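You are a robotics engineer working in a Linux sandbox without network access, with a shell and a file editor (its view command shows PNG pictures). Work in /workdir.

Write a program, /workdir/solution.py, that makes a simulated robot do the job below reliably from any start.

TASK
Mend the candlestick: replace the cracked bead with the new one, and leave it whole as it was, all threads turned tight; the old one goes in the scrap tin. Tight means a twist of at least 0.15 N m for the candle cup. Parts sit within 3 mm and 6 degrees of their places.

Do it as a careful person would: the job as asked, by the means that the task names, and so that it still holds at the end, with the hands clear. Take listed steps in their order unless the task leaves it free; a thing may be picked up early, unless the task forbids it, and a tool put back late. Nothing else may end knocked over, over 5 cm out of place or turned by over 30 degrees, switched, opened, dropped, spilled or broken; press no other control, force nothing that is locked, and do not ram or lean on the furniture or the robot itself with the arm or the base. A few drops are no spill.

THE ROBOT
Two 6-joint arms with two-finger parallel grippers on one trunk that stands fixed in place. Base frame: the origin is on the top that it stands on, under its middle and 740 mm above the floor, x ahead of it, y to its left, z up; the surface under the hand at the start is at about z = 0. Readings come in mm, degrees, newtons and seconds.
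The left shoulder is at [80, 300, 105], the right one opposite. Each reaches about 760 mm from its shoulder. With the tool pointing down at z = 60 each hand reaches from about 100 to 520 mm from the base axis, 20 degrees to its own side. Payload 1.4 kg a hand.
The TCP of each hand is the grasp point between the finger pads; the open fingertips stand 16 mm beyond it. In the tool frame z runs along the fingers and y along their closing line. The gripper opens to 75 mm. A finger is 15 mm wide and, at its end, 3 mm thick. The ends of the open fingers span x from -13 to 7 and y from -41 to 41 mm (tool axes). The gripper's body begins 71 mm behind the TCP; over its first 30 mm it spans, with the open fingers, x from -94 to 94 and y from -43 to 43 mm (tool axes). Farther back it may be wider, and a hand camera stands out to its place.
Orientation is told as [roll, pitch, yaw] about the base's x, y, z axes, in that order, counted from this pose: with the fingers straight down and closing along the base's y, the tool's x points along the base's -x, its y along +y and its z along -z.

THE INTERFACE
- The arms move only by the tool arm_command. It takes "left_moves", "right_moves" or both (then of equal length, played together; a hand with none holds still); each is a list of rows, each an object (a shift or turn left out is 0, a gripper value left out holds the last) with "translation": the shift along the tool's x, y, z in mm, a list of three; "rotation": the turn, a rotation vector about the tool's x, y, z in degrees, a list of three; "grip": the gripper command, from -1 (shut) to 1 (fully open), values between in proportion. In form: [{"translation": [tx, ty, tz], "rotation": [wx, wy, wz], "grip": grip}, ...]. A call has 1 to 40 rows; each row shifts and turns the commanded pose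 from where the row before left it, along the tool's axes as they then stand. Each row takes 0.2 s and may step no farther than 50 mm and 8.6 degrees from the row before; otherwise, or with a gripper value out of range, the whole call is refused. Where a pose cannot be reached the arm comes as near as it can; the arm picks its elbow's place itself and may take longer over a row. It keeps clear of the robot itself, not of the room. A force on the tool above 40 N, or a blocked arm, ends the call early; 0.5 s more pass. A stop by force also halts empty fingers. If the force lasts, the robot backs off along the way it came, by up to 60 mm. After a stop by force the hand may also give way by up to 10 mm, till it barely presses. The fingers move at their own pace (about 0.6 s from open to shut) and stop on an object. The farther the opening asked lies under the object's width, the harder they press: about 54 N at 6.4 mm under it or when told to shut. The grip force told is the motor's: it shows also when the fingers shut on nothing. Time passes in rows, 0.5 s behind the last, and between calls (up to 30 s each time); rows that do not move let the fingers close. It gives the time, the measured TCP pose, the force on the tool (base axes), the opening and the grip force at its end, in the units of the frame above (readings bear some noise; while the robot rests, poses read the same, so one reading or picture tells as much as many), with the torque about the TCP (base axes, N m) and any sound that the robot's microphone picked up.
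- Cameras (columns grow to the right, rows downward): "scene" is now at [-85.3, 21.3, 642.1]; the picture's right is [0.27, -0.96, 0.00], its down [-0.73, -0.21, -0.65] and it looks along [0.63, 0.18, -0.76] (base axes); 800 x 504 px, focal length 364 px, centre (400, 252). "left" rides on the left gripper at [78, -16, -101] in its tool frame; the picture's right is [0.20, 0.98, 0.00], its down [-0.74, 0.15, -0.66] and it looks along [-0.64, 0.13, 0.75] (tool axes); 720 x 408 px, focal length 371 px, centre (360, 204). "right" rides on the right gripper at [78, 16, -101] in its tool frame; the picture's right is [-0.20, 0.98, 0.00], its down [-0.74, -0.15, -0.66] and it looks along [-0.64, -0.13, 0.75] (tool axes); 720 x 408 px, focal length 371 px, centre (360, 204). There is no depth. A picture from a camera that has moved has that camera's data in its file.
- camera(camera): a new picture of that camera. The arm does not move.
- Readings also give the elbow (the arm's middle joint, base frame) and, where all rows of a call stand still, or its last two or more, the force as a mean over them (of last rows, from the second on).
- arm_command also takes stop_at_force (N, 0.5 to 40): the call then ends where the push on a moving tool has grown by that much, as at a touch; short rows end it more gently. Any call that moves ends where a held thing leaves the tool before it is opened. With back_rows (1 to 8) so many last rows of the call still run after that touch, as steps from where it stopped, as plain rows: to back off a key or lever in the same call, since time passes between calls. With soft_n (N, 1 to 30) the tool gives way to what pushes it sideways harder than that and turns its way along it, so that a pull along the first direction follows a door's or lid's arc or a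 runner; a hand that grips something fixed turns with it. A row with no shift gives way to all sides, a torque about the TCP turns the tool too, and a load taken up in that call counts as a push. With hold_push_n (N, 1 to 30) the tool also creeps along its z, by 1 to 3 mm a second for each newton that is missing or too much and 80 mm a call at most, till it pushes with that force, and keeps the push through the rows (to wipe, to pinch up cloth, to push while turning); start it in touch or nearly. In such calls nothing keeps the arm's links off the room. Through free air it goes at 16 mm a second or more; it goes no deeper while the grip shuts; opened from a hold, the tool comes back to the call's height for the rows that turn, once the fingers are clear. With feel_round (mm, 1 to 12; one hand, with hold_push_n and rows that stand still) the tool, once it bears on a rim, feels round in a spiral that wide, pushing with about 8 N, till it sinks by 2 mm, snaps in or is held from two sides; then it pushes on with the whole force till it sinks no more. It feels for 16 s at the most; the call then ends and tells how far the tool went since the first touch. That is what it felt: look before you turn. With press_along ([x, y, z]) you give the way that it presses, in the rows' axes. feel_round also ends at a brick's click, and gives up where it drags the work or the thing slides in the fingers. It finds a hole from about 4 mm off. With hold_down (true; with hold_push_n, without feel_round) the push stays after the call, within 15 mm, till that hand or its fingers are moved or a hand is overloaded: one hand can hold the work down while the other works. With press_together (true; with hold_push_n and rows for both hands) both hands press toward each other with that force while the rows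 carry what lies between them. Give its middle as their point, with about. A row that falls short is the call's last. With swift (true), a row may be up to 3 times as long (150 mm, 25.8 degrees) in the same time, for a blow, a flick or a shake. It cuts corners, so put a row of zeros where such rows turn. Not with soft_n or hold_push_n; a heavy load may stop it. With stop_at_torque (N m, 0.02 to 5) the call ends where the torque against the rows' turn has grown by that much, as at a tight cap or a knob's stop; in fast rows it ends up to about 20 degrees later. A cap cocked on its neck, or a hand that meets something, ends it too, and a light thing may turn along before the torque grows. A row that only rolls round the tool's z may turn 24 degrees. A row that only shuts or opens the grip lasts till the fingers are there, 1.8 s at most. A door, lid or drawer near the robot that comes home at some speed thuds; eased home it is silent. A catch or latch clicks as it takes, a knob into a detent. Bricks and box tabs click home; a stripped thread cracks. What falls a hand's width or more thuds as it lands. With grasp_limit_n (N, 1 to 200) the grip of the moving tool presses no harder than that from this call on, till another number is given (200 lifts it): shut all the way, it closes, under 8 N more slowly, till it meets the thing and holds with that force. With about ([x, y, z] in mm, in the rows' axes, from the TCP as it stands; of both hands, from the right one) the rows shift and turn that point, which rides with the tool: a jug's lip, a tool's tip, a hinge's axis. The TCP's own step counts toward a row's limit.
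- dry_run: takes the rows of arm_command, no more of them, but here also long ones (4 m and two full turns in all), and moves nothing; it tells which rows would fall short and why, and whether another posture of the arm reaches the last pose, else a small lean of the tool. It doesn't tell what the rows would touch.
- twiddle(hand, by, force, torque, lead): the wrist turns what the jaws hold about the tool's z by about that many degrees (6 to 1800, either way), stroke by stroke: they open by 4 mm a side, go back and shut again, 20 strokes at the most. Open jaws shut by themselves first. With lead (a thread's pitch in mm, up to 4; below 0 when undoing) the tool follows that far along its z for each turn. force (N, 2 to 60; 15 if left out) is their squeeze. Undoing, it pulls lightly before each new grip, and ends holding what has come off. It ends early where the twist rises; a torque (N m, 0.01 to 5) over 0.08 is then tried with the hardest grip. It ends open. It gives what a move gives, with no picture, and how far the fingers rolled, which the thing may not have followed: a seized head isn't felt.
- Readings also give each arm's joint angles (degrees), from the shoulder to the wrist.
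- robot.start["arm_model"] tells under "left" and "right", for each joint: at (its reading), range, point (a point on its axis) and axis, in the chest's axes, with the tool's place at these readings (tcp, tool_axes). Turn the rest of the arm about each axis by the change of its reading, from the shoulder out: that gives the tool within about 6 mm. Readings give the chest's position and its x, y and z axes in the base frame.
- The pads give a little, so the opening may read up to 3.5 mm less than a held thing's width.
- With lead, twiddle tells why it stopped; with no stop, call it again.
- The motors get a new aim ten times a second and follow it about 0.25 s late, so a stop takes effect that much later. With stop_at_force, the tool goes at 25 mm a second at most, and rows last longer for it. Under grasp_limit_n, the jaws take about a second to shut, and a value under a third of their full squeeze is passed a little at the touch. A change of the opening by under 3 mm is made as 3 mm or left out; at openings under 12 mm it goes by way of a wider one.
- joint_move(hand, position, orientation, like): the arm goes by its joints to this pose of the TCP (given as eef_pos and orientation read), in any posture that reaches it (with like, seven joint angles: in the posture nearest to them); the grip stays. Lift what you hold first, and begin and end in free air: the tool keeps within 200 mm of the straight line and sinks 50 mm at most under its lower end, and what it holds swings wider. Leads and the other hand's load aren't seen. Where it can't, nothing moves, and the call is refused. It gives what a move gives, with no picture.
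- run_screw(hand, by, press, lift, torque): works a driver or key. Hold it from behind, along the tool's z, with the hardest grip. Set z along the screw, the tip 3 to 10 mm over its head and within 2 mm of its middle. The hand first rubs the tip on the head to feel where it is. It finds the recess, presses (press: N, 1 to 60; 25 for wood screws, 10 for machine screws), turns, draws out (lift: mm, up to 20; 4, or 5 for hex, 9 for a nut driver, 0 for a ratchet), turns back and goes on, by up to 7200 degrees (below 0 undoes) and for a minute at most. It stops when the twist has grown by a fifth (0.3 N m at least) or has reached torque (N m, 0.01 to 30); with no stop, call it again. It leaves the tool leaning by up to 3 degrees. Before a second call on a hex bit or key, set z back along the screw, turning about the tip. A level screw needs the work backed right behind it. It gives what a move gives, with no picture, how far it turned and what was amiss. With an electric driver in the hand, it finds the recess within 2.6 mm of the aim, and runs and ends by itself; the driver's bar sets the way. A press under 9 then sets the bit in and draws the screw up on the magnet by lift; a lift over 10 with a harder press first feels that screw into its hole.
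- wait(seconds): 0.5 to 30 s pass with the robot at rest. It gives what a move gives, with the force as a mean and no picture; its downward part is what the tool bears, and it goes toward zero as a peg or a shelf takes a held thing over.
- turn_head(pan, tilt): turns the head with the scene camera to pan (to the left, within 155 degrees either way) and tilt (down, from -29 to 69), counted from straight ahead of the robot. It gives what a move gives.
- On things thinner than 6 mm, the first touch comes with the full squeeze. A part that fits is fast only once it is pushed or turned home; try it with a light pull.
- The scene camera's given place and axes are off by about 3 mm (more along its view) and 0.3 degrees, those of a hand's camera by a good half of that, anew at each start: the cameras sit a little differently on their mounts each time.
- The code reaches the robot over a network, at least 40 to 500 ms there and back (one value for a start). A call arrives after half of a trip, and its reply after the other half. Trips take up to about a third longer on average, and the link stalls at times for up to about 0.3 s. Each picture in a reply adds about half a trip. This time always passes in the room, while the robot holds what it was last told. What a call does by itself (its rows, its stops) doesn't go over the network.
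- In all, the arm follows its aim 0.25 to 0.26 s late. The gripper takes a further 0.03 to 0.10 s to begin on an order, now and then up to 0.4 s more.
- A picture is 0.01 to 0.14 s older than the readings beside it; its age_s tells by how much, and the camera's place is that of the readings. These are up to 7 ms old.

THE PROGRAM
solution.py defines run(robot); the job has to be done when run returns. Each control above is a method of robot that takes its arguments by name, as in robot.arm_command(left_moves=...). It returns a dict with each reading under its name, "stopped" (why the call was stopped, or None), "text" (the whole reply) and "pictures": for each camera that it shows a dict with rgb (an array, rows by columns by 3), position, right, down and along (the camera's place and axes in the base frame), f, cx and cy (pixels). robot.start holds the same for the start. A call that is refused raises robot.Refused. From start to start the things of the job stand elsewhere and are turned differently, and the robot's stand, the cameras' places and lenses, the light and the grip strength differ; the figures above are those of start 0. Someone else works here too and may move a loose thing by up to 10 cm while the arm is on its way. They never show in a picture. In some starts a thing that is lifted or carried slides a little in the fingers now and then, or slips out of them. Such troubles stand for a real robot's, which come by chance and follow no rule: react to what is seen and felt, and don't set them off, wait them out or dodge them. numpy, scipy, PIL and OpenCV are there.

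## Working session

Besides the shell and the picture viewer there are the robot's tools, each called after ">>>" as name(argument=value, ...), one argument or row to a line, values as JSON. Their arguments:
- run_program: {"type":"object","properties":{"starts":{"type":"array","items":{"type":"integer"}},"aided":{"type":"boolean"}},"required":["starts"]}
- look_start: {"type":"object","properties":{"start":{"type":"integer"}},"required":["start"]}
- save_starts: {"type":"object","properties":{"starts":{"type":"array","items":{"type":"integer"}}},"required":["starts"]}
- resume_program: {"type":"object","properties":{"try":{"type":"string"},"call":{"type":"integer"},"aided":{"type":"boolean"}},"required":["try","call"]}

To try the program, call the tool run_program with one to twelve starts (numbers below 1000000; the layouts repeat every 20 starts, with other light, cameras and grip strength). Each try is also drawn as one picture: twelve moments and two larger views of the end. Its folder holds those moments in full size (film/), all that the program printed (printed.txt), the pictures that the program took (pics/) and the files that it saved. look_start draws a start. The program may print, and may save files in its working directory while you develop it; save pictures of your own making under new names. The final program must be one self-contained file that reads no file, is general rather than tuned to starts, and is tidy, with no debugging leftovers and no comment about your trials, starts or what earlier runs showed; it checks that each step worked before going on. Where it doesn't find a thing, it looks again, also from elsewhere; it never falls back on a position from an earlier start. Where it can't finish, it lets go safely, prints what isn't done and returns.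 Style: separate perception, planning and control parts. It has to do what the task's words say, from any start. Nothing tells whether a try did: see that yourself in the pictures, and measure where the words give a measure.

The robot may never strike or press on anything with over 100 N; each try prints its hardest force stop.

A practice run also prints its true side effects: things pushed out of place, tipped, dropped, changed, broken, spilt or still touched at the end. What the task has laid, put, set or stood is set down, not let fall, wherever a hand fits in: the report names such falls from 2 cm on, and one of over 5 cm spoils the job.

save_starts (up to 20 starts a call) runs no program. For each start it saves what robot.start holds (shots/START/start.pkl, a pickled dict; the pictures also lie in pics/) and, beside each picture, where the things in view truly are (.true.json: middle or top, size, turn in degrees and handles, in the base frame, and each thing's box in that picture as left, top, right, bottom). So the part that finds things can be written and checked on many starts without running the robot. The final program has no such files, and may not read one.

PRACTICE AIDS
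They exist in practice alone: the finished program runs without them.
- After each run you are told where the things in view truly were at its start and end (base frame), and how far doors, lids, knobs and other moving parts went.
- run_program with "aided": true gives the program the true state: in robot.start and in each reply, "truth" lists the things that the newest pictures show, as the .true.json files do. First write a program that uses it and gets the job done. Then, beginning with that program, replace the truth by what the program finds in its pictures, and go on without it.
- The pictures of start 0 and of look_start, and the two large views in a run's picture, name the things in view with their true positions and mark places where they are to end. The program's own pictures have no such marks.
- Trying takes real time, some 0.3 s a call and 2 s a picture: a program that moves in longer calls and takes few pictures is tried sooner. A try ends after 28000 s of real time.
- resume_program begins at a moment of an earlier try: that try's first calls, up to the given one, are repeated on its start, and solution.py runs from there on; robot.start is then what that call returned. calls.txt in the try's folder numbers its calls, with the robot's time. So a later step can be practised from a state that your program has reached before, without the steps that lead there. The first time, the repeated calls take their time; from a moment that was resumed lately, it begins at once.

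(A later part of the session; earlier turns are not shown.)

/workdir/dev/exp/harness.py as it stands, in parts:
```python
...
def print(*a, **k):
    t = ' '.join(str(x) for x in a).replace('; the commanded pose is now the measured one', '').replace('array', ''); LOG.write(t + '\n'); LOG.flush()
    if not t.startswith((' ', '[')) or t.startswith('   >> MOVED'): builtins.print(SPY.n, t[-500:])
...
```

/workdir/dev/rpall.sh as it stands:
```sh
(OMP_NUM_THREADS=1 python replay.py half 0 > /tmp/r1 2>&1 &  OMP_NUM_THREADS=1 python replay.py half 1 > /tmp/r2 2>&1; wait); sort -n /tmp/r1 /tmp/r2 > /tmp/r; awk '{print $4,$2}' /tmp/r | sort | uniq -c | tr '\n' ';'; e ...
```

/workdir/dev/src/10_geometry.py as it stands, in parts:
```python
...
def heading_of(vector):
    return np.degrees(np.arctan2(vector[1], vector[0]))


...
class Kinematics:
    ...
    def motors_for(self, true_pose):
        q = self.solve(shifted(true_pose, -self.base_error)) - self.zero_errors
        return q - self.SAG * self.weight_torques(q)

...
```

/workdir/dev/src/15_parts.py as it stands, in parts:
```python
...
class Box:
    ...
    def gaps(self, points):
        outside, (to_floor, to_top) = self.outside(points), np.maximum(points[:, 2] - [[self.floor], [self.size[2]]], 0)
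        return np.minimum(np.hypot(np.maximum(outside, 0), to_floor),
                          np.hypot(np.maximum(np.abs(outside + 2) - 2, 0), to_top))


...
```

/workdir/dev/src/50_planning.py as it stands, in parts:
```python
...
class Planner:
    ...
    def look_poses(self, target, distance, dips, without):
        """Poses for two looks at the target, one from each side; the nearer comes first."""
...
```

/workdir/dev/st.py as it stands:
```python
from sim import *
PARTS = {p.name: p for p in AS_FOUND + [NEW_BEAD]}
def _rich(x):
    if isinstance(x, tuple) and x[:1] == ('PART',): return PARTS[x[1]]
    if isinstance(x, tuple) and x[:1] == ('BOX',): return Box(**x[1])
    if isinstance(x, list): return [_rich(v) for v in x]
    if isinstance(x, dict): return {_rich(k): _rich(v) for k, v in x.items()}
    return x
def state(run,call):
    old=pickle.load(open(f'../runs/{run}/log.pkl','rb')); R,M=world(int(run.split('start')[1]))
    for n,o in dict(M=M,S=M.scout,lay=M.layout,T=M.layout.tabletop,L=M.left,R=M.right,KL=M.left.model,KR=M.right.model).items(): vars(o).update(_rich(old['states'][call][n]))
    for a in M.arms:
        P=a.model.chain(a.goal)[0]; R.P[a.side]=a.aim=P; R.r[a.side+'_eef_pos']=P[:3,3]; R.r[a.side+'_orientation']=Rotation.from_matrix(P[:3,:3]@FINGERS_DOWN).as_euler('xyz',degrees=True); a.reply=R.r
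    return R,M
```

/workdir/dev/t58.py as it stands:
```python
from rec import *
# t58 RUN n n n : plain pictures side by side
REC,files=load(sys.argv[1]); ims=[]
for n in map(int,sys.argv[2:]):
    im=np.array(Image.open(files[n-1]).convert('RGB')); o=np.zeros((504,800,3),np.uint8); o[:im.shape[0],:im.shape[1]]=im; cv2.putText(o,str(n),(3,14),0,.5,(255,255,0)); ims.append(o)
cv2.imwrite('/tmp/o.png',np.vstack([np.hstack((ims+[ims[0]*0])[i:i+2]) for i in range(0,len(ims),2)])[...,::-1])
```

>>> run_program(
  starts=[47,48,49,51,53,54],
  aided=true,
)

```text
start 47: the program ran to its end; ended at 692 s after 338 calls; force stops 0; side effects: stick bead is still touched; picture: runs/047_start47/film.png
truly, at the start (base frame, mm): candlestick foot middle [318.0, 116.0, 85.0], turned -124.0 degrees; new bead middle [332.0, 298.0, 22.0], turned -101.0 degrees; silver collar middle [318.0, 116.0, 70.0], turned -124.0 degrees; silver baluster middle [318.0, 116.0, 96.0], turned -124.0 degrees; silver collar middle [318.0, 116.0, 122.0], turned -124.0 degrees; drip pan middle [318.0, 116.0, 155.0], turned -124.0 degrees; candle cup middle [318.0, 116.0, 180.0], turned -124.0 degrees; cracked bead middle [318.0, 116.0, 50.0], turned -124.0 degrees; stick tin top [263.0, -79.0, 4.0], turned -75.0 degrees; black bead pad middle [332.0, 298.0, 4.0], turned -101.0 degrees; candlestick leaflet middle [562.0, 90.0, 133.0], turned -86.0 degrees; scrap tin middle [263.0, -79.0, 14.0], turned -75.0 degrees
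truly, at the end (base frame, mm): candlestick foot middle [318.0, 115.0, 85.0], turned -123.0 degrees; new bead middle [101.0, 186.0, 17.0], turned -32.0 degrees; silver collar middle [395.0, 505.0, 6.0], turned -55.0 degrees; silver collar middle [305.0, 508.0, 6.0], turned -44.0 degrees; jasper bead middle [454.0, 417.0, 10.0], turned -69.0 degrees; drip pan middle [356.0, 424.0, 7.0], turned -63.0 degrees; candle cup middle [401.0, -48.0, 19.0], turned -127.0 degrees; cracked bead middle [254.0, -82.0, 18.0], turned -120.0 degrees; stick tin top [263.0, -79.0, 4.0], turned -75.0 degrees; scrap tin middle [263.0, -79.0, 14.0], turned -75.0 degrees; black bead pad middle [332.0, 301.0, 4.0], turned -101.0 degrees
289 SLIP ['new bead'] [337.0, 196.3, 161.0] [([293.0, 170.0, 17.0], 49)]
289 Trouble: stopped in row 10 (left hand): the held thing left the tool.
322 DROP new bead [249. 111. 145.] [([101.0, 186.0, 17.0], 142)]
322 Trouble: dropped.
338 Trouble: the left arm fell short.
338 Trouble: the left hand has no clear way.
338 Trouble: the left hand has no clear way.
338 Trouble: the left hand has no clear way.
338 Trouble: the left hand has no clear way.
338 Trouble: the left hand has no clear way.
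338 Trouble: the left hand has no clear way.
338 Trouble: the left hand has no clear way.
338 Trouble: the left hand has no clear way.
338 Trouble: the left hand has no clear way.
338 Trouble: the left hand has no clear way.
338 Trouble: the left hand has no clear way.
338 Trouble: the left hand has no clear way.
338 Trouble: the left hand has no clear way.
338 Not done: the new bead is not on the rod; the lower collar is not on the rod; the baluster is not on the rod; the upper collar is not on the rod; the red bead is not on the rod; the drip pan is not on the rod; the candle cup is not on the rod; the candle cup has not been turned tight.
338 END 338 691.5 68 cpu 551

start 48: the program ran to its end; ended at 1562 s after 752 calls; force stops 0; side effects: none; picture: runs/047_start48/film.png
truly, at the start (base frame, mm): candlestick foot middle [206.0, 147.0, 85.0], turned -117.0 degrees; new bead middle [332.0, 226.0, 22.0], turned -84.0 degrees; silver collar middle [206.0, 147.0, 70.0], turned -117.0 degrees; silver baluster middle [206.0, 147.0, 96.0], turned -117.0 degrees; silver collar middle [206.0, 147.0, 122.0], turned -117.0 degrees; drip pan middle [206.0, 147.0, 155.0], turned -117.0 degrees; candle cup middle [206.0, 147.0, 180.0], turned -117.0 degrees; cracked bead middle [206.0, 147.0, 50.0], turned -117.0 degrees; stick tin top [313.0, -186.0, 4.0], turned -104.0 degrees; black bead pad middle [332.0, 226.0, 4.0], turned -84.0 degrees; scrap tin middle [313.0, -186.0, 14.0], turned -104.0 degrees; candlestick leaflet middle [603.0, 23.0, 133.0], turned -89.0 degrees
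truly, at the end (base frame, mm): candlestick foot middle [207.0, 149.0, 85.0], turned -116.0 degrees; new bead middle [207.0, 149.0, 50.0], turned -38.0 degrees; silver collar middle [207.0, 149.0, 70.0], turned -102.0 degrees; silver baluster middle [207.0, 149.0, 96.0], turned -119.0 degrees; silver collar middle [207.0, 149.0, 122.0], turned -118.0 degrees; jasper bead middle [207.0, 149.0, 138.0], turned -133.0 degrees; drip pan middle [207.0, 149.0, 155.0], turned -117.0 degrees; candle cup middle [207.0, 149.0, 180.0], turned -72.0 degrees; cracked bead middle [311.0, -195.0, 18.0], turned 39.0 degrees; stick tin top [311.0, -199.0, 4.0], turned -113.0 degrees; black bead pad middle [332.0, 226.0, 4.0], turned -84.0 degrees; scrap tin middle [311.0, -199.0, 14.0], turned -113.0 degrees
147 DROP candle cup [301. 225. 241.] [([214.0, 219.0, 19.0], 180)]
147 Trouble: dropped.
166 Trouble: the candle cup is not where it was.
191 DROP candle cup [293. 272. 136.] [([298.0, 308.0, 16.0], 84)]
191 Trouble: dropped.
329    >> MOVED scrap tin [313.0, -186.0, 14.0] [311.0, -199.0, 14.0] 0
331 DROP cracked bead [211. 124. 201.] [([552.0, -262.0, 17.0], 147)]
331 Trouble: dropped.
473    >> MOVED candle cup [311.0, 54.0, 19.0] [262.0, 54.0, 19.0] 0
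474    >> MOVED candle cup [262.0, 54.0, 19.0] [252.0, 54.0, 19.0] 0
475    >> MOVED candle cup [252.0, 54.0, 19.0] [222.0, 53.0, 19.0] 0
575 Trouble: the candle cup is not where it was.
743 CUP -0.19 44.0 from 98.0
752 The candlestick is mended, and the cracked bead is in the scrap tin.
752 END 752 1561.4 161 cpu 156

start 49: the program ran to its end; ended at 1456 s after 745 calls; force stops 0; side effects: none; picture: runs/047_start49/film.png
truly, at the start (base frame, mm): candlestick foot middle [168.0, 94.0, 85.0], turned -119.0 degrees; new bead middle [294.0, 138.0, 22.0], turned -79.0 degrees; silver collar middle [168.0, 94.0, 70.0], turned -119.0 degrees; silver baluster middle [168.0, 94.0, 96.0], turned -119.0 degrees; silver collar middle [168.0, 94.0, 122.0], turned -119.0 degrees; drip pan middle [168.0, 94.0, 155.0], turned -119.0 degrees; candle cup middle [168.0, 94.0, 180.0], turned -119.0 degrees; cracked bead middle [168.0, 94.0, 50.0], turned -119.0 degrees; stick tin top [332.0, -237.0, 4.0], turned -96.0 degrees; scrap tin middle [332.0, -237.0, 14.0], turned -96.0 degrees; black bead pad middle [294.0, 138.0, 4.0], turned -79.0 degrees; candlestick leaflet middle [564.0, -68.0, 133.0], turned -75.0 degrees
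truly, at the end (base frame, mm): candlestick foot middle [168.0, 91.0, 85.0], turned -120.0 degrees; new bead middle [167.0, 92.0, 50.0], turned -107.0 degrees; silver collar middle [168.0, 92.0, 70.0], turned -125.0 degrees; silver baluster middle [168.0, 91.0, 96.0], turned -50.0 degrees; silver collar middle [168.0, 91.0, 122.0], turned -152.0 degrees; jasper bead middle [168.0, 91.0, 138.0], turned -3.0 degrees; drip pan middle [168.0, 91.0, 155.0], turned -153.0 degrees; candle cup middle [168.0, 91.0, 180.0], turned -119.0 degrees; cracked bead middle [317.0, -236.0, 18.0], turned 178.0 degrees; stick tin top [332.0, -237.0, 4.0], turned -96.0 degrees; scrap tin middle [332.0, -237.0, 14.0], turned -96.0 degrees; black bead pad middle [294.0, 137.0, 4.0], turned -79.0 degrees
155 DROP candle cup [332. 196. 236.] [([291.0, 369.0, 16.0], 84)]
155 Trouble: dropped.
221 DROP red bead [188. 103. 202.] [([257.0, 111.0, 20.0], 43)]
221 Trouble: dropped.
734 CUP -0.15 1.0 from 60.0
745 The candlestick is mended, and the cracked bead is in the scrap tin.
745 END 745 1455.6 135 cpu 83

start 51: the program ran to its end; ended at 3789 s after 1132 calls; force stops 0; side effects: none; picture: runs/047_start51/film.png
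truly, at the start (base frame, mm): candlestick foot middle [202.0, 73.0, 85.0], turned -68.0 degrees; new bead middle [275.0, 310.0, 22.0], turned -90.0 degrees; silver collar middle [202.0, 73.0, 70.0], turned -68.0 degrees; silver baluster middle [202.0, 73.0, 96.0], turned -68.0 degrees; silver collar middle [202.0, 73.0, 122.0], turned -68.0 degrees; drip pan middle [202.0, 73.0, 155.0], turned -68.0 degrees; candle cup middle [202.0, 73.0, 180.0], turned -68.0 degrees; cracked bead middle [202.0, 73.0, 50.0], turned -68.0 degrees; stick tin top [323.0, -113.0, 4.0], turned -98.0 degrees; black bead pad middle [275.0, 310.0, 4.0], turned -90.0 degrees; candlestick leaflet middle [534.0, 188.0, 133.0], turned -82.0 degrees; scrap tin middle [323.0, -113.0, 14.0], turned -98.0 degrees
truly, at the end (base frame, mm): candlestick foot middle [202.0, 74.0, 85.0], turned -68.0 degrees; new bead middle [275.0, 310.0, 22.0], turned -90.0 degrees; silver collar middle [202.0, 74.0, 70.0], turned -68.0 degrees; silver baluster middle [437.0, 125.0, 20.0], turned -118.0 degrees; silver collar middle [291.0, 531.0, 6.0], turned 66.0 degrees; jasper bead middle [338.0, 463.0, 10.0], turned 23.0 degrees; drip pan middle [371.0, 53.0, 7.0], turned -48.0 degrees; candle cup middle [331.0, 182.0, 19.0], turned -27.0 degrees; cracked bead middle [202.0, 74.0, 50.0], turned -68.0 degrees; stick tin top [323.0, -113.0, 4.0], turned -98.0 degrees; black bead pad middle [275.0, 310.0, 4.0], turned -90.0 degrees; candlestick leaflet middle [537.0, 189.0, 133.0], turned -81.0 degrees; scrap tin middle [323.0, -113.0, 14.0], turned -98.0 degrees
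208 DROP upper collar [265. 117. 183.] [([202.0, 74.0, 70.0], 0), ([297.0, 111.0, 6.0], 0)]
208 Trouble: dropped.
261 DROP baluster [196.  80. 220.] [([437.0, 125.0, 20.0], 127)]
261 Trouble: dropped.
289 Trouble: the baluster is not where it was.
360 Trouble: the baluster is not where it was.
490 Trouble: the baluster was not found.
514 Trouble: the baluster is not where it was.
542 Trouble: the baluster is not where it was.
664 Trouble: the baluster was not found.
698 Trouble: the baluster is not where it was.
730 Trouble: the baluster is not where it was.
872 Trouble: the baluster was not found.
910 Trouble: the baluster is not where it was.
938 Trouble: the baluster is not where it was.
1063 Trouble: the baluster was not found.
1097 Trouble: the baluster is not where it was.
1131 Trouble: the baluster is not where it was.
1132 Not done: the new bead is not on the rod; the baluster is not on the rod; the upper collar is not on the rod; the red bead is not on the rod; the drip pan is not on the rod; the candle cup is not on the rod; the cracked bead is not in the scrap tin; the candle cup has not been turned tight.
1132 END 1132 3788.5 401 cpu 1214

start 53: the program ran to its end; ended at 2164 s after 852 calls; force stops 0; side effects: none; picture: runs/047_start53/film.png
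truly, at the start (base frame, mm): candlestick foot middle [342.0, 137.0, 85.0], turned -89.0 degrees; new bead middle [274.0, 251.0, 22.0], turned -79.0 degrees; silver collar middle [342.0, 137.0, 70.0], turned -89.0 degrees; silver baluster middle [342.0, 137.0, 96.0], turned -89.0 degrees; silver collar middle [342.0, 137.0, 122.0], turned -89.0 degrees; drip pan middle [342.0, 137.0, 155.0], turned -89.0 degrees; candle cup middle [342.0, 137.0, 180.0], turned -89.0 degrees; cracked bead middle [342.0, 137.0, 50.0], turned -89.0 degrees; stick tin top [266.0, -119.0, 4.0], turned -99.0 degrees; black bead pad middle [274.0, 251.0, 4.0], turned -79.0 degrees; candlestick leaflet middle [543.0, 103.0, 133.0], turned -81.0 degrees; scrap tin middle [266.0, -119.0, 14.0], turned -99.0 degrees
truly, at the end (base frame, mm): candlestick foot middle [337.0, 135.0, 85.0], turned -87.0 degrees; new bead middle [337.0, 135.0, 50.0], turned -156.0 degrees; silver collar middle [338.0, 134.0, 70.0], turned -75.0 degrees; silver baluster middle [338.0, 134.0, 96.0], turned -87.0 degrees; silver collar middle [393.0, 285.0, 6.0], turned -60.0 degrees; jasper bead middle [377.0, 417.0, 10.0], turned -37.0 degrees; drip pan middle [404.0, -21.0, 7.0], turned -101.0 degrees; candle cup middle [370.0, 334.0, 19.0], turned -121.0 degrees; cracked bead middle [260.0, -127.0, 18.0], turned -98.0 degrees; stick tin top [266.0, -119.0, 4.0], turned -99.0 degrees; black bead pad middle [274.0, 252.0, 4.0], turned -79.0 degrees; scrap tin middle [266.0, -119.0, 14.0], turned -99.0 degrees
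145 DROP candle cup [352. 169. 211.] [([390.0, 259.0, 16.0], 84)]
145 Trouble: dropped.
222 DROP upper collar [383. 284. 147.] [([340.0, 139.0, 70.0], 0), ([393.0, 285.0, 6.0], 0)]
222 Trouble: dropped.
241 Trouble: the upper collar is not where it was.
257 Trouble: the upper collar is not where it was.
325 Trouble: the hands have no room at the upper collar.
483 Trouble: the upper collar is not where it was.
506 Trouble: the upper collar is not where it was.
522 Trouble: the upper collar is not where it was.
649 Trouble: the upper collar was not found.
669 Trouble: the upper collar is not where it was.
685 Trouble: the upper collar is not where it was.
743 Trouble: the hands have no room at the upper collar.
752 Trouble: the upper collar is not where it was.
840 Trouble: the hands have no room at the upper collar.
846 Trouble: the hands have no room at the upper collar.
852 Trouble: the hands have no room at the upper collar.
852 Not done: the upper collar is not on the rod; the red bead is not on the rod; the drip pan is not on the rod; the candle cup is not on the rod; the candle cup has not been turned tight.
852 END 852 2164.0 292 cpu 478

start 54: the program ran to its end; ended at 1688 s after 732 calls; force stops 0; side effects: none; picture: runs/047_start54/film.png
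truly, at the start (base frame, mm): candlestick foot middle [294.0, 161.0, 85.0], turned -28.0 degrees; new bead middle [255.0, 282.0, 22.0], turned -82.0 degrees; silver collar middle [294.0, 161.0, 70.0], turned -28.0 degrees; silver baluster middle [294.0, 161.0, 96.0], turned -28.0 degrees; silver collar middle [294.0, 161.0, 122.0], turned -28.0 degrees; drip pan middle [294.0, 161.0, 155.0], turned -28.0 degrees; candle cup middle [294.0, 161.0, 180.0], turned -28.0 degrees; cracked bead middle [294.0, 161.0, 50.0], turned -28.0 degrees; stick tin top [277.0, -188.0, 4.0], turned -95.0 degrees; black bead pad middle [255.0, 282.0, 4.0], turned -82.0 degrees; scrap tin middle [277.0, -188.0, 14.0], turned -95.0 degrees; candlestick leaflet middle [522.0, -37.0, 133.0], turned -96.0 degrees
truly, at the end (base frame, mm): candlestick foot middle [294.0, 162.0, 85.0], turned -25.0 degrees; new bead middle [294.0, 162.0, 50.0], turned -121.0 degrees; silver collar middle [294.0, 162.0, 70.0], turned 45.0 degrees; silver baluster middle [294.0, 162.0, 96.0], turned -29.0 degrees; silver collar middle [294.0, 162.0, 122.0], turned -131.0 degrees; jasper bead middle [294.0, 162.0, 138.0], turned 63.0 degrees; drip pan middle [294.0, 162.0, 155.0], turned -42.0 degrees; candle cup middle [294.0, 162.0, 180.0], turned -82.0 degrees; cracked bead middle [278.0, -191.0, 21.0], turned -77.0 degrees; stick tin top [277.0, -188.0, 4.0], turned -95.0 degrees; black bead pad middle [255.0, 282.0, 4.0], turned -82.0 degrees; scrap tin middle [277.0, -188.0, 14.0], turned -95.0 degrees
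187 DROP red bead [401. 192. 139.] [([405.0, 190.0, 10.0], 0)]
187 Trouble: dropped.
242 DROP upper collar [305. 167. 201.] [([293.0, 163.0, 70.0], 0), ([435.0, 174.0, 6.0], 180)]
242 Trouble: dropped.
326 DROP lower collar [330. -10. 129.] [([337.0, -26.0, 6.0], 0), ([468.0, 335.0, 6.0], 180)]
326 Trouble: dropped.
720 CUP -0.16 -57.0 from -9.0
732 The candlestick is mended, and the cracked bead is in the scrap tin.
732 END 732 1686.8 152 cpu 116
```

```bash
cd /workdir/dev; cat /tmp/rp.out; sed -n '/^DROP new bead/,/no clear way/p' ../runs/047_start47/log.txt | cut -c1-190 | grep -v "lying new" | head -30; echo; sed -n '/^DROP upper/,$p' ../runs/047_start53/log.txt | cut -c1-190 | head -60
```

```text
nohup: failed to run command './rpall.sh': Permission denied
DROP new bead [249. 111. 145.] [([101.0, 186.0, 17.0], 142)]
Trouble: dropped.
[322 635s] recover
   locate_stick #[63, 64] 0.46 at [313.  114.6   2.2] d [-0.2  0.   2.2] | candlestick foot err [-5.  -0.4  2.2] t0 y-123.0
[328 655s] find new bead
[328 655s] finds_on_rod new bead
   locate_stick #[65, 66] 0.45 at [312.5 114.8   1.7] d [-0.5  0.2  1.7] | candlestick foot err [-5.5 -0.2  1.7] t0 y-123.0
   -> False
[332 664s] find_on_table new bead 
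   !! REACH 338 ["left hand out of reach, approached as far as the arm can: row 8 (row 8: the arm would meet the robot's body; short by 12.0 mm and 2.0 degrees)"] [29.8, 150.5, 61.5] [248.6,
Trouble: the left arm fell short.
[338 692s] recover
Trouble: the left hand has no clear way.

DROP upper collar [383. 284. 147.] [([340.0, 139.0, 70.0], 0), ([393.0, 285.0, 6.0], 0)]
Trouble: dropped.
[222 454s] recover
   locate_stick #[49, 50] 0.33 at [334.2 137.2   3.3] d [-1.3 -1.2  3.3] | candlestick foot err [-5.8 -1.8  3.3] t0 y-87.0
[228 472s] find upper collar
[228 472s] finds_on_rod upper collar
   locate_stick #[51, 52] 0.35 at [335.2 137.5   4. ] d [1.  0.3 4. ] | candlestick foot err [-4.8 -1.5  4. ] t0 y-87.0
   -> False
[232 480s] find_on_table upper collar 
   changed 27 53 [([384., 279.]), ([379., -53.]), ([364., 384.]), ([430., 190.]), ([343., 184.]), ([352.,  82.]), ([ 305., -153.]), ([ 309., -119.]), ([479., 635.]), ([ 154., -361.]), ([247.
   lying upper collar tilt 0 h 0 (0.7s) #[54, 55] 0.45 at [387.  282.6   0.9] d [ 2.7  3.8 -5.1] | silver collar err [-6.  -2.4  0.9] t0 y-60.0
   lying upper collar tilt 0 h 0 (0.4s) #[54, 55] 0.45 at [387.3 282.5   0.6] d [-27.1   3.7  -5.4] | silver collar err [-5.7 -2.5  0.6] t0 y-60.0
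   lying upper collar tilt 0 h 0 (0.4s) #[54, 55] 0.40 at [389.1 283.5  -1.3] d [-10.2 -21.3  -7.3] | silver collar err [-3.9 -1.5 -1.3] t0 y-60.0
   lying upper collar tilt 0 h 0 (0.5s) #[54, 55] 0.00 at [364.9 294.7  33.6] d [ -4.4 -10.2  27.6] | candle cup err [ -5.1 -39.3  20.6] t0 y-121.0
   lying upper collar tilt 0 h 0 (0.4s) #[54, 55] 0.43 at [387.  282.6   0.7] d [32.7  3.7 -5.3] | silver collar err [-6.  -2.4  0.7] t0 y-60.0
   lying upper collar tilt 0 h 0 (0.4s) #[54, 55] 0.00 at [358.8 265.6  22.7] d [-10.5  12.7  16.7] | silver collar err [-34.2 -19.4  22.7] t0 y-60.0
   lying upper collar tilt 0 h 0 (0.4s) #[54, 55] 0.00 at [420.  269.5 -29.9] d [ 20.6  16.6 -35.9] | silver collar err [ 27.  -15.5 -29.9] t0 y-60.0
   lying upper collar tilt 0 h 0 (0.5s) #[54, 55] 0.44 at [387.  282.7   0.6] d [-0.   0.1 -0.3] | silver collar err [-6.  -2.3  0.6] t0 y-60.0
   lying candle cup tilt 0 h 0 (0.6s) #[54, 55] 0.00 at [388.6 284.5 -26.9] d [  1.5   1.9 -15. ] | silver collar err [ -4.4  -0.5 -14.2] t0 y-60.0
   lying drip pan tilt 170 h -95 (1.7s) #[54, 55] 0.10 at [386.2 281.4  14.1] d [-0.8 -1.3 13.9] | silver collar err [-6.9 -4.8  1.4] t0 y-60.0
   confirm_part #[56] 0.18 at [390.3 284.7   9.8] d [3.3 2.1 8.9] | silver collar err [-2.7 -0.3  9.8] t0 y-60.0
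Trouble: the upper collar is not where it was.
[241 508s] recover
   locate_stick #[57, 58] 0.34 at [334.9 137.5   4.7] d [-0.3  0.   4.7] | candlestick foot err [-5.1 -1.5  4.7] t0 y-87.0
[247 528s] find upper collar
[247 528s] finds_on_rod upper collar
   locate_stick #[59, 60] 0.34 at [335.1 137.9   4.2] d [0.2 0.3 4.2] | candlestick foot err [-4.9 -1.1  4.2] t0 y-87.0
   -> False
[251 536s] find_on_table upper collar 
   lying upper collar tilt 95 h 15 (0.7s) #[61, 62] 0.00 at [353.  336.3  11.4] d [-10.2   9.9   5.4] | candle cup err [-11.2   3.9  -8.2] t0 y-121.0
   lying upper collar tilt 85 h 160 (0.8s) #[61, 62] -0.00 at [393.7 311.7  12.3] d [  0.4 -14.7   6.3] | candle cup err [ 18.  -20.2  -6.2] t0 y-121.0
   lying upper collar tilt 95 h 170 (0.5s) #[61, 62] 0.00 at [371.6 341.2   0.9] d [ -6.7 -11.2  -5.1] | candle cup err [ -4.3   8.2 -18.6] t0 y-121.0
   lying upper collar tilt 95 h 15 (0.5s) #[61, 62] 0.00 at [355.4 340.5   3. ] d [  7.2 -11.9  -3. ] | candle cup err [ -8.8   8.  -16.5] t0 y-121.0
   lying upper collar tilt 90 h -5 (0.6s) #[61, 62] 0.00 at [320.4 337.9  11.4] d [-12.9  11.5   5.4] | candle cup err [-43.7   3.4  -7.6] t0 y-121.0
   lying upper collar tilt 0 h 0 (0.4s) #[61, 62] 0.00 at [334.9 301.1  39.8] d [-13.4   0.7  33.8] | candle cup err [-35.1 -32.9  26.8] t0 y-121.0
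   lying upper collar tilt 0 h 0 (0.4s) #[61, 62] 0.44 at [387.5 282.6   0.6] d [  9.2 -17.8  -5.4] | silver collar err [-5.5 -2.4  0.6] t0 y-60.0
   lying upper collar tilt 0 h 0 (0.6s) #[61, 62] 0.44 at [387.5 282.6   0.6] d [ 0.  0. -0.] | silver collar err [-5.5 -2.4  0.6] t0 y-60.0
   lying candle cup tilt 0 h 0 (0.8s) #[61, 62] 0.00 at [387.4 285.2 -25. ] d [ -0.2   2.6 -12.9] | silver collar err [ -5.6   0.2 -12.3] t0 y-60.0
   lying drip pan tilt 170 h -95 (1.6s) #[61, 62] 0.11 at [386.  281.3  14.4] d [-1.5 -1.3 14.6] | silver collar err [-7.1 -4.9  1.8] t0 y-60.0
   confirm_part #[63] 0.17 at [393.6 286.4   3.5] d [6.  3.8 2.9] | silver collar err [0.6 1.4 3.5] t0 y-60.0
Trouble: the upper collar is not where it was.
[257 554s] recover
   locate_stick #[64, 65] 0.34 at [334.7 137.7   4.3] d [-0.3 -0.2  4.3] | candlestick foot err [-5.3 -1.3  4.3] t0 y-87.0
[263 574s] find upper collar
[263 574s] finds_on_rod upper collar
   locate_stick #[66, 67] 0.35 at [334.9 137.7   4.3] d [0.2 0.  4.3] | candlestick foot err [-5.1 -1.3  4.3] t0 y-87.0
   -> False
[267 582s] find_on_table upper collar 
   lying upper collar tilt 80 h 155 (0.7s) #[68, 69] 0.00 at [367.4 338.2  -0.9] d [ 2.8 11.6 -6.9] | candle cup err [ -7.9   6.7 -18.9] t0 y-121.0
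   lying upper collar tilt 100 h 0 (0.5s) #[68, 69] 0.01 at [394.7 313.5  11.3] d [  0.1 -13.    5.3] | silver collar err [ 7.7 28.5  4.3] t0 y-60.0
   lying upper collar tilt 95 h 20 (0.5s) #[68, 69] 0.00 at [367.6 340.8 -11.8] d [-12.1 -11.7 -17.8] | candle cup err [  3.2   8.8 -31.3] t0 y-121.0
   lying upper collar tilt 75 h 155 (0.5s) #[68, 69] 0.00 at [366.2 338.6   1.8] d [ 16.5 -13.9  -4.2] | candle cup err [ -9.    7.1 -15.6] t0 y-121.0
   lying upper collar tilt 90 h 130 (0.6s) #[68, 69] 0.00 at [344.8 336.1  24.6] d [10.1  9.6 18.6] | candle cup err [-29.    6.7   5.6] t0 y-121.0
   lying upper collar tilt 0 h 0 (0.3s) #[68, 69] 0.00 at [338.5 303.9  36.3] d [-11.1   3.4  30.3] | candle cup err [-31.5 -30.1  23.3] t0 y-121.0
   lying upper collar tilt 0 h 0 (0.3s) #[68, 69] 0.46 at [387.6 282.8   0.1] d [  7.9 -17.7  -5.9] | silver collar err [-5.4 -2.2  0.1] t0 y-60.0
   lying upper collar tilt 85 h 160 (0.6s) #[68, 69] 0.00 at [442.9 301.1 -36.8] d [ 42.3 -12.4 -41.1] | silver collar err [ 44.3  18.1 -42.2] t0 y-60.0
   changed 27 70 [([384., 279.]), ([376., -51.]), ([362., 383.]), ([ 309., -119.]), ([352.,  84.]), ([482., 635.]), ([346., 185.]), ([427., 192.]), ([239., 250.]), ([ 299., -156.]), ([ 134.,
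   lying upper collar tilt 0 h 0 (0.6s) #[71, 72] 0.46 at [387.6 283.    0.3] d [ 3.2  4.1 -5.7] | silver collar err [-5.4 -2.   0.3] t0 y-60.0
   lying upper collar tilt 0 h 0 (0.3s) #[71, 72] 0.44 at [387.7 283.   -0.1] d [-26.7   4.2  -6.1] | silver collar err [-5.3 -2.  -0.1] t0 y-60.0
   lying upper collar tilt 0 h 0 (0.4s) #[71, 72] 0.46 at [387.7 282.8   0.3] d [-11.6 -22.   -5.7] | silver collar err [-5.3 -2.2  0.3] t0 y-60.0
```

```bash
cd /workdir/dev; (nohup bash rpall.sh > /tmp/rp.out 2>&1 &); ./py t58.py 047_start53 56 63; cp /tmp/o.png /tmp/o1.png; sed -n '/^DROP baluster/,$p' ../runs/047_start51/log.txt | cut -c1-190 | head -34
```

```text
DROP baluster [196.  80. 220.] [([437.0, 125.0, 20.0], 127)]
Trouble: dropped.
[261 575s] recover
   locate_stick #[51, 52] 0.34 at [186.6  73.1   2.3] d [-1.3 -1.8  2.3] | candlestick foot err [-15.4  -0.9   2.3] t0 y-68.0
[269 600s] find baluster
[269 600s] finds_on_rod baluster
   locate_stick #[53, 54] 0.35 at [186.6  73.4   2.2] d [0.  0.3 2.2] | candlestick foot err [-15.4  -0.6   2.2] t0 y-68.0
   -> False
[275 615s] find_on_table baluster 
   changed 27 55 [([-84., 514.]), ([404., 119.]), ([-85., 591.]), ([300., 439.]), ([321.,  29.]), ([381., 648.]), ([329.,  83.]), ([492., 645.]), ([183.,  16.]), ([ 109., -314.]), ([291., 16
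   lying baluster tilt 84 h -20 (1.0s) #[56, 57] 0.00 at [-114.2  507.     0.6] d [-29.7  -6.8   8.6] | silver collar err [-386.5  -30.8   -3.3] t0 y66.0
   lying baluster tilt 89 h 175 (0.8s) #[56, 57] 0.00 at [-23.5 482.6  46.2] d [ 30.9 -31.2  54.2] | silver collar err [-334.5  -46.6   40.6] t0 y66.0
   lying baluster tilt 89 h 105 (0.8s) #[56, 57] 0.00 at [-60.4 536.5  24.8] d [ 9.  -3.4 32.8] | silver collar err [-356.6   24.8   19.2] t0 y66.0
   lying baluster tilt 84 h -70 (0.9s) #[56, 57] 0.00 at [-98.9 537.   36.5] d [ 0.5 -2.9 44.5] | silver collar err [-383.1  -12.7   32.6] t0 y66.0
   lying baluster tilt 79 h -160 (0.8s) #[56, 57] 0.00 at [-70.5 493.4  31.5] d [ 43.9 -20.5  39.5] | silver collar err [-379.9  -44.4   29.3] t0 y66.0
   lying baluster tilt 84 h -160 (0.9s) #[56, 57] 0.00 at [-69.1 494.9  30.1] d [30.4  7.  38.1] | silver collar err [-378.8  -42.9   26.2] t0 y66.0
   lying baluster tilt 84 h -25 (0.9s) #[56, 57] 0.00 at [-113.6  507.9    1.6] d [-44.2  20.    9.6] | silver collar err [-386.6  -31.5   -2.3] t0 y66.0
   lying baluster tilt 84 h -75 (1.0s) #[56, 57] 0.00 at [-127.1  533.6  -31.1] d [-31.6  33.4 -13.8] | silver collar err [-412.9  -16.6  -35.1] t0 y66.0
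   lying baluster tilt 99 h 175 (1.2s) #[58, 59] 0.19 at [441.9 120.5  10.9] d [38.3  1.7 18.9] | silver baluster err [-14.8  -2.8 -12.3] t127 y-118.0
   lying baluster tilt 99 h 170 (0.9s) #[58, 59] 0.19 at [442.5 117.9  10. ] d [ 8.9 -1.  18. ] | silver baluster err [-14.   -3.7 -13.2] t127 y-118.0
   lying baluster tilt 74 h -10 (0.9s) #[58, 59] 0.09 at [406.7 126.6  -2.3] d [-11.8 -18.2   5.7] | silver baluster err [-11.4  -1.7 -16.8] t127 y-118.0
   lying baluster tilt 99 h -175 (0.8s) #[58, 59] 0.19 at [440.9 125.4  14.3] d [ 52.4 -19.4  22.3] | silver baluster err [-15.7  -1.4  -8.8] t127 y-118.0
   lying baluster tilt 89 h 85 (0.8s) #[58, 59] 0.00 at [369.7  80.4 -11.7] d [ -3.8 -38.4  -3.7] | drip pan err [  0.4  47.3 -18.4] t0 y-48.0
   lying baluster tilt 79 h 40 (0.9s) #[58, 59] 0.00 at [386.3  79.3 -23.8] d [ -2.2 -13.6 -15.8] | drip pan err [ 30.4  38.9 -27. ] t0 y-48.0
   lying baluster tilt 79 h -70 (0.8s) #[58, 59] 0.01 at [441.3 112.6   1.7] d [22.7 19.7  9.7] | silver baluster err [ 11.  -30.9 -14.5] t127 y-118.0
   lying baluster tilt 99 h 170 (0.9s) #[58, 59] 0.19 at [442.6 118.    9.8] d [19.6 -3.3 22.9] | silver baluster err [-13.9  -3.6 -13.4] t127 y-118.0
   lying candle cup tilt 84 h 5 (1.1s) #[58, 59] 0.16 at [402.9 122.3   1.5] d [-20.1   1.   13.5] | silver baluster err [-15.5  -1.1 -16.5] t127 y-118.0
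   lying drip pan tilt 40 h -130 (1.5s) #[58, 59] 0.04 at [424.8 133.    5.5] d [ 1.8 11.7  5.4] | silver baluster err [-15.    4.7  -9.4] t127 y-118.0
   lying upper collar tilt 0 h 0 (0.4s) #[58, 59] 0.18 at [415.4 123.6  -0.2] d [-7.6  2.3 -1. ] | silver baluster err [-21.6  -1.4 -14.2] t127 y-118.0
   confirm_part #[60] 0.14 at [442.8 121.7   9.8] d [ 0.3  3.9 -0.1] | silver baluster err [-13.7   0.1 -13.3] t127 y-118.0
Trouble: the baluster is not where it was.
[289 672s] recover
   locate_stick #[61, 62] 0.35 at [186.3  73.2   2.5] d [-0.3 -0.2  2.5] | candlestick foot err [-15.7  -0.8   2.5] t0 y-68.0
[298 702s] find baluster
```

View /tmp/o1.png

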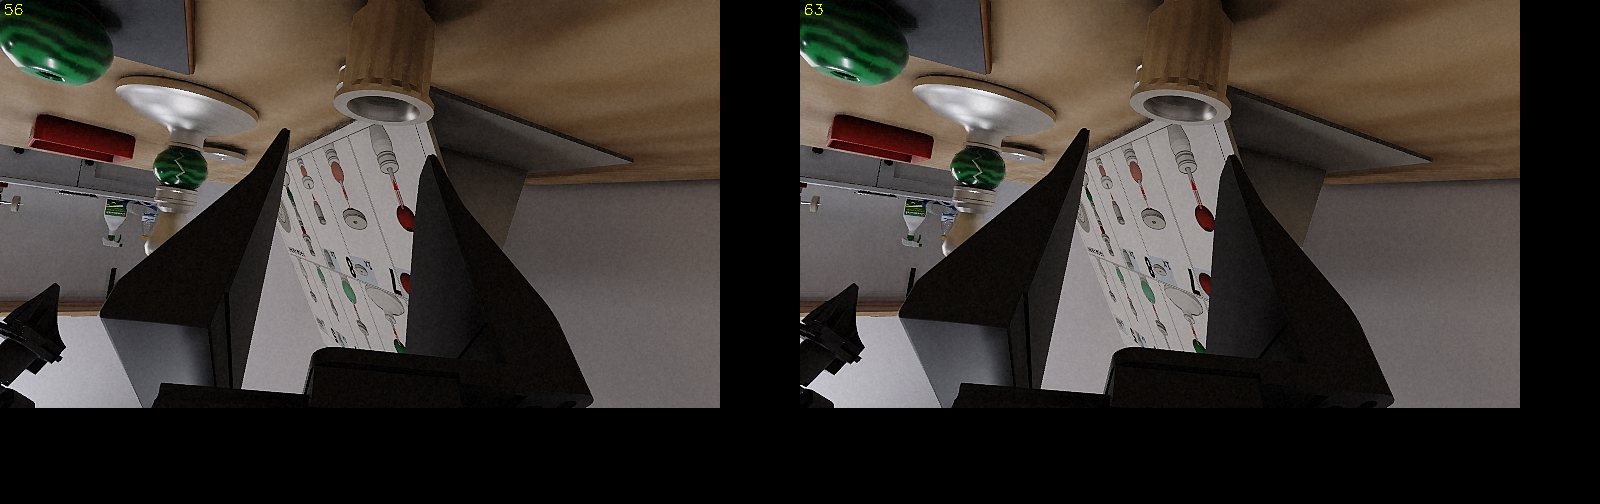

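```bash
cd /workdir/dev; ./py t58.py 047_start51 58 59 60 55
```

```text
(no output)
```

View /tmp/o.png

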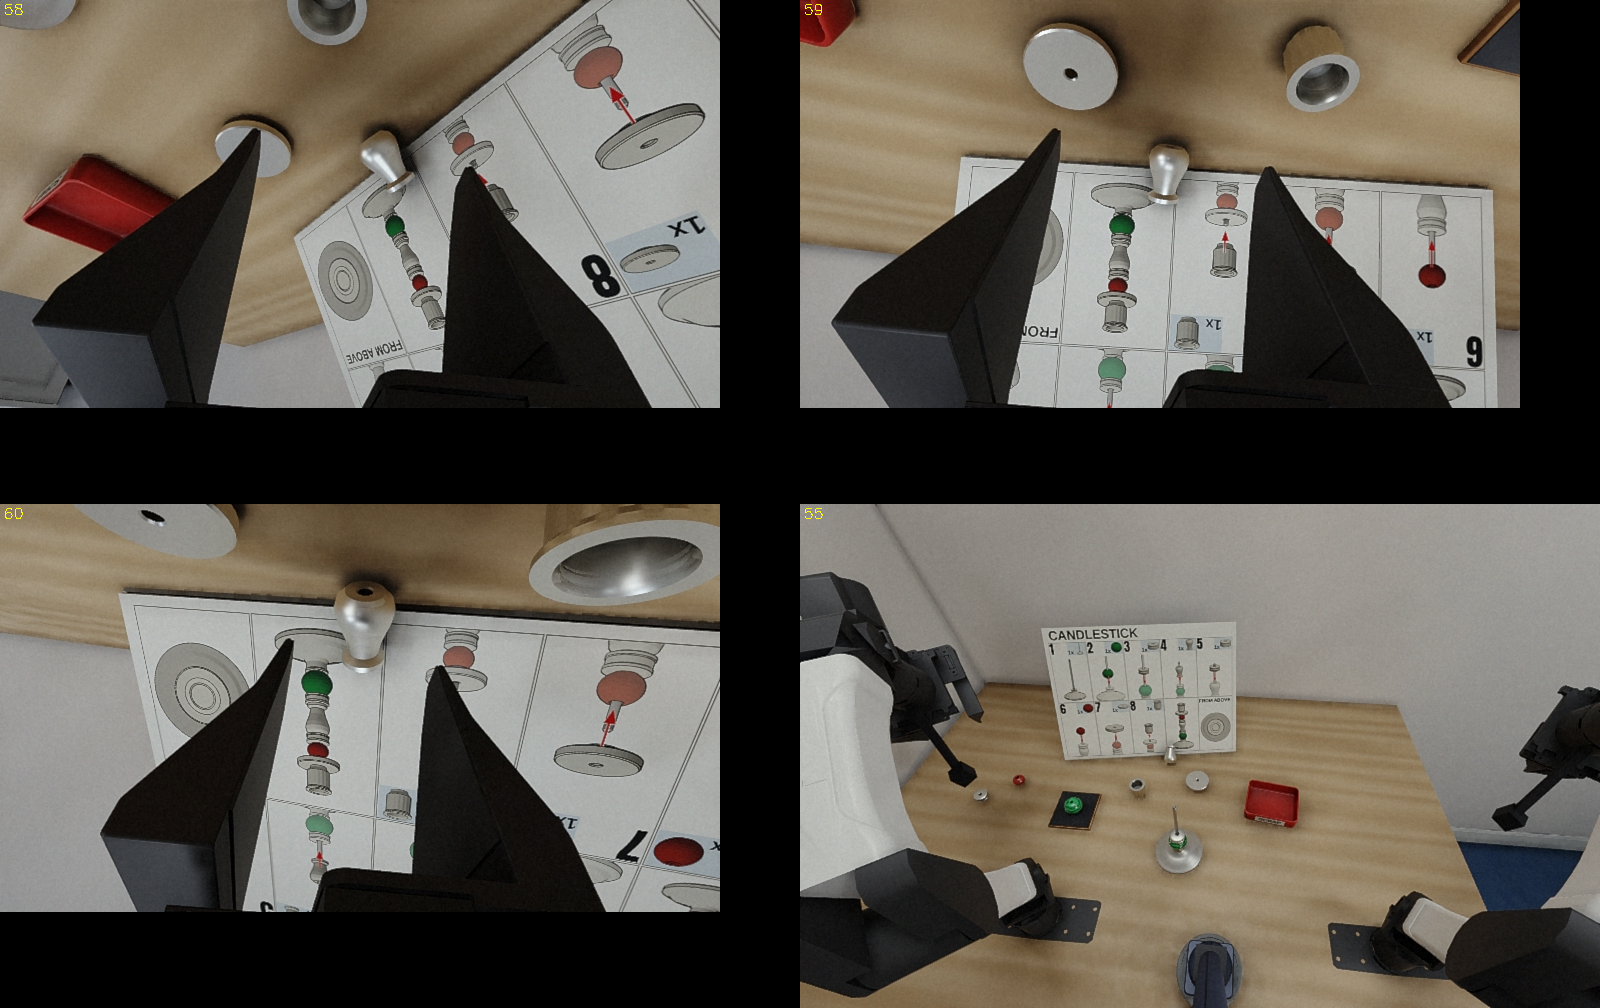

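```bash
cd /workdir/dev; tail -n 12 ../runs/047_start47/calls.txt; ls ../runs/047_start47/film | tail -4; grep -A1 "REACH" ../runs/047_start47/log.txt | cut -c1-400; cat > t64.py <<'E'
from st import *
R,M=state('047_start47',328); S=M.scout; P=S.plan[M.left]
for tgt in ([101,186,12],[96,186,12],[90,175,12]):
  for a in M.arms:
    for p in S.plan[a].look_poses(np.array(tgt,float),260,S.TABLE_DIPS[1:],list(M.layout.loose)): print(tgt,a.side,p[:3,3].round(),round(heading_of(p[:3,2])),p[:3,2],S.plan[a].gaps([p],75),a.model.motors_for(p).round())
E
./py t64.py
```

```text
327 650.3 s camera
328 655.4 s arm_command
329 660.8 s arm_command
330 661.0 s camera
331 664.4 s arm_command
332 664.5 s camera
333 665.5 s camera
334 670.5 s arm_command
335 674.7 s arm_command
336 674.8 s camera
337 689.3 s arm_command
338 691.5 s arm_command
08_520s.png
09_560s.png
10_621s.png
11_692s.png
   !! REACH 338 ["left hand out of reach, approached as far as the arm can: row 8 (row 8: the arm would meet the robot's body; short by 12.0 mm and 2.0 degrees)"] [29.8, 150.5, 61.5] [248.6, -433.5, 257.7]
Trouble: the left arm fell short.
[101, 186, 12] left [ 16. 173. 114.] 0 [ 0.22 -0.   -0.97] [18.13] [110. -30. 127.  84. 103. 112.]
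[101, 186, 12] right [134.  74.  74.] 113 [-0.23  0.53 -0.82] [33.38] [ 72.   8. 111.  34.  69. -33.]
[96, 186, 12] left [ 11. 177. 114.] -2 [ 0.22 -0.01 -0.97] [23.23] [112. -30. 127.  84. 103. 112.]
[96, 186, 12] right [130.  74.  74.] 114 [-0.23  0.52 -0.82] [30.12] [ 72.   8. 111.  34.  69. -33.]
[90, 175, 12] left [144. 207. 130.] -162 [-0.02 -0.01 -1.  ] [25.15] [ 70. -36. 127.  86.  89. -90.]
[90, 175, 12] left [ 28. 184. 130.] -21 [ 0.02 -0.01 -1.  ] [18.66] [ 90. -32. 126.  83.  91.  71.]
[90, 175, 12] right [125.  63.  74.] 114 [-0.24  0.52 -0.82] [23.37] [ 72.   6. 113.  34.  69. -33.]
```

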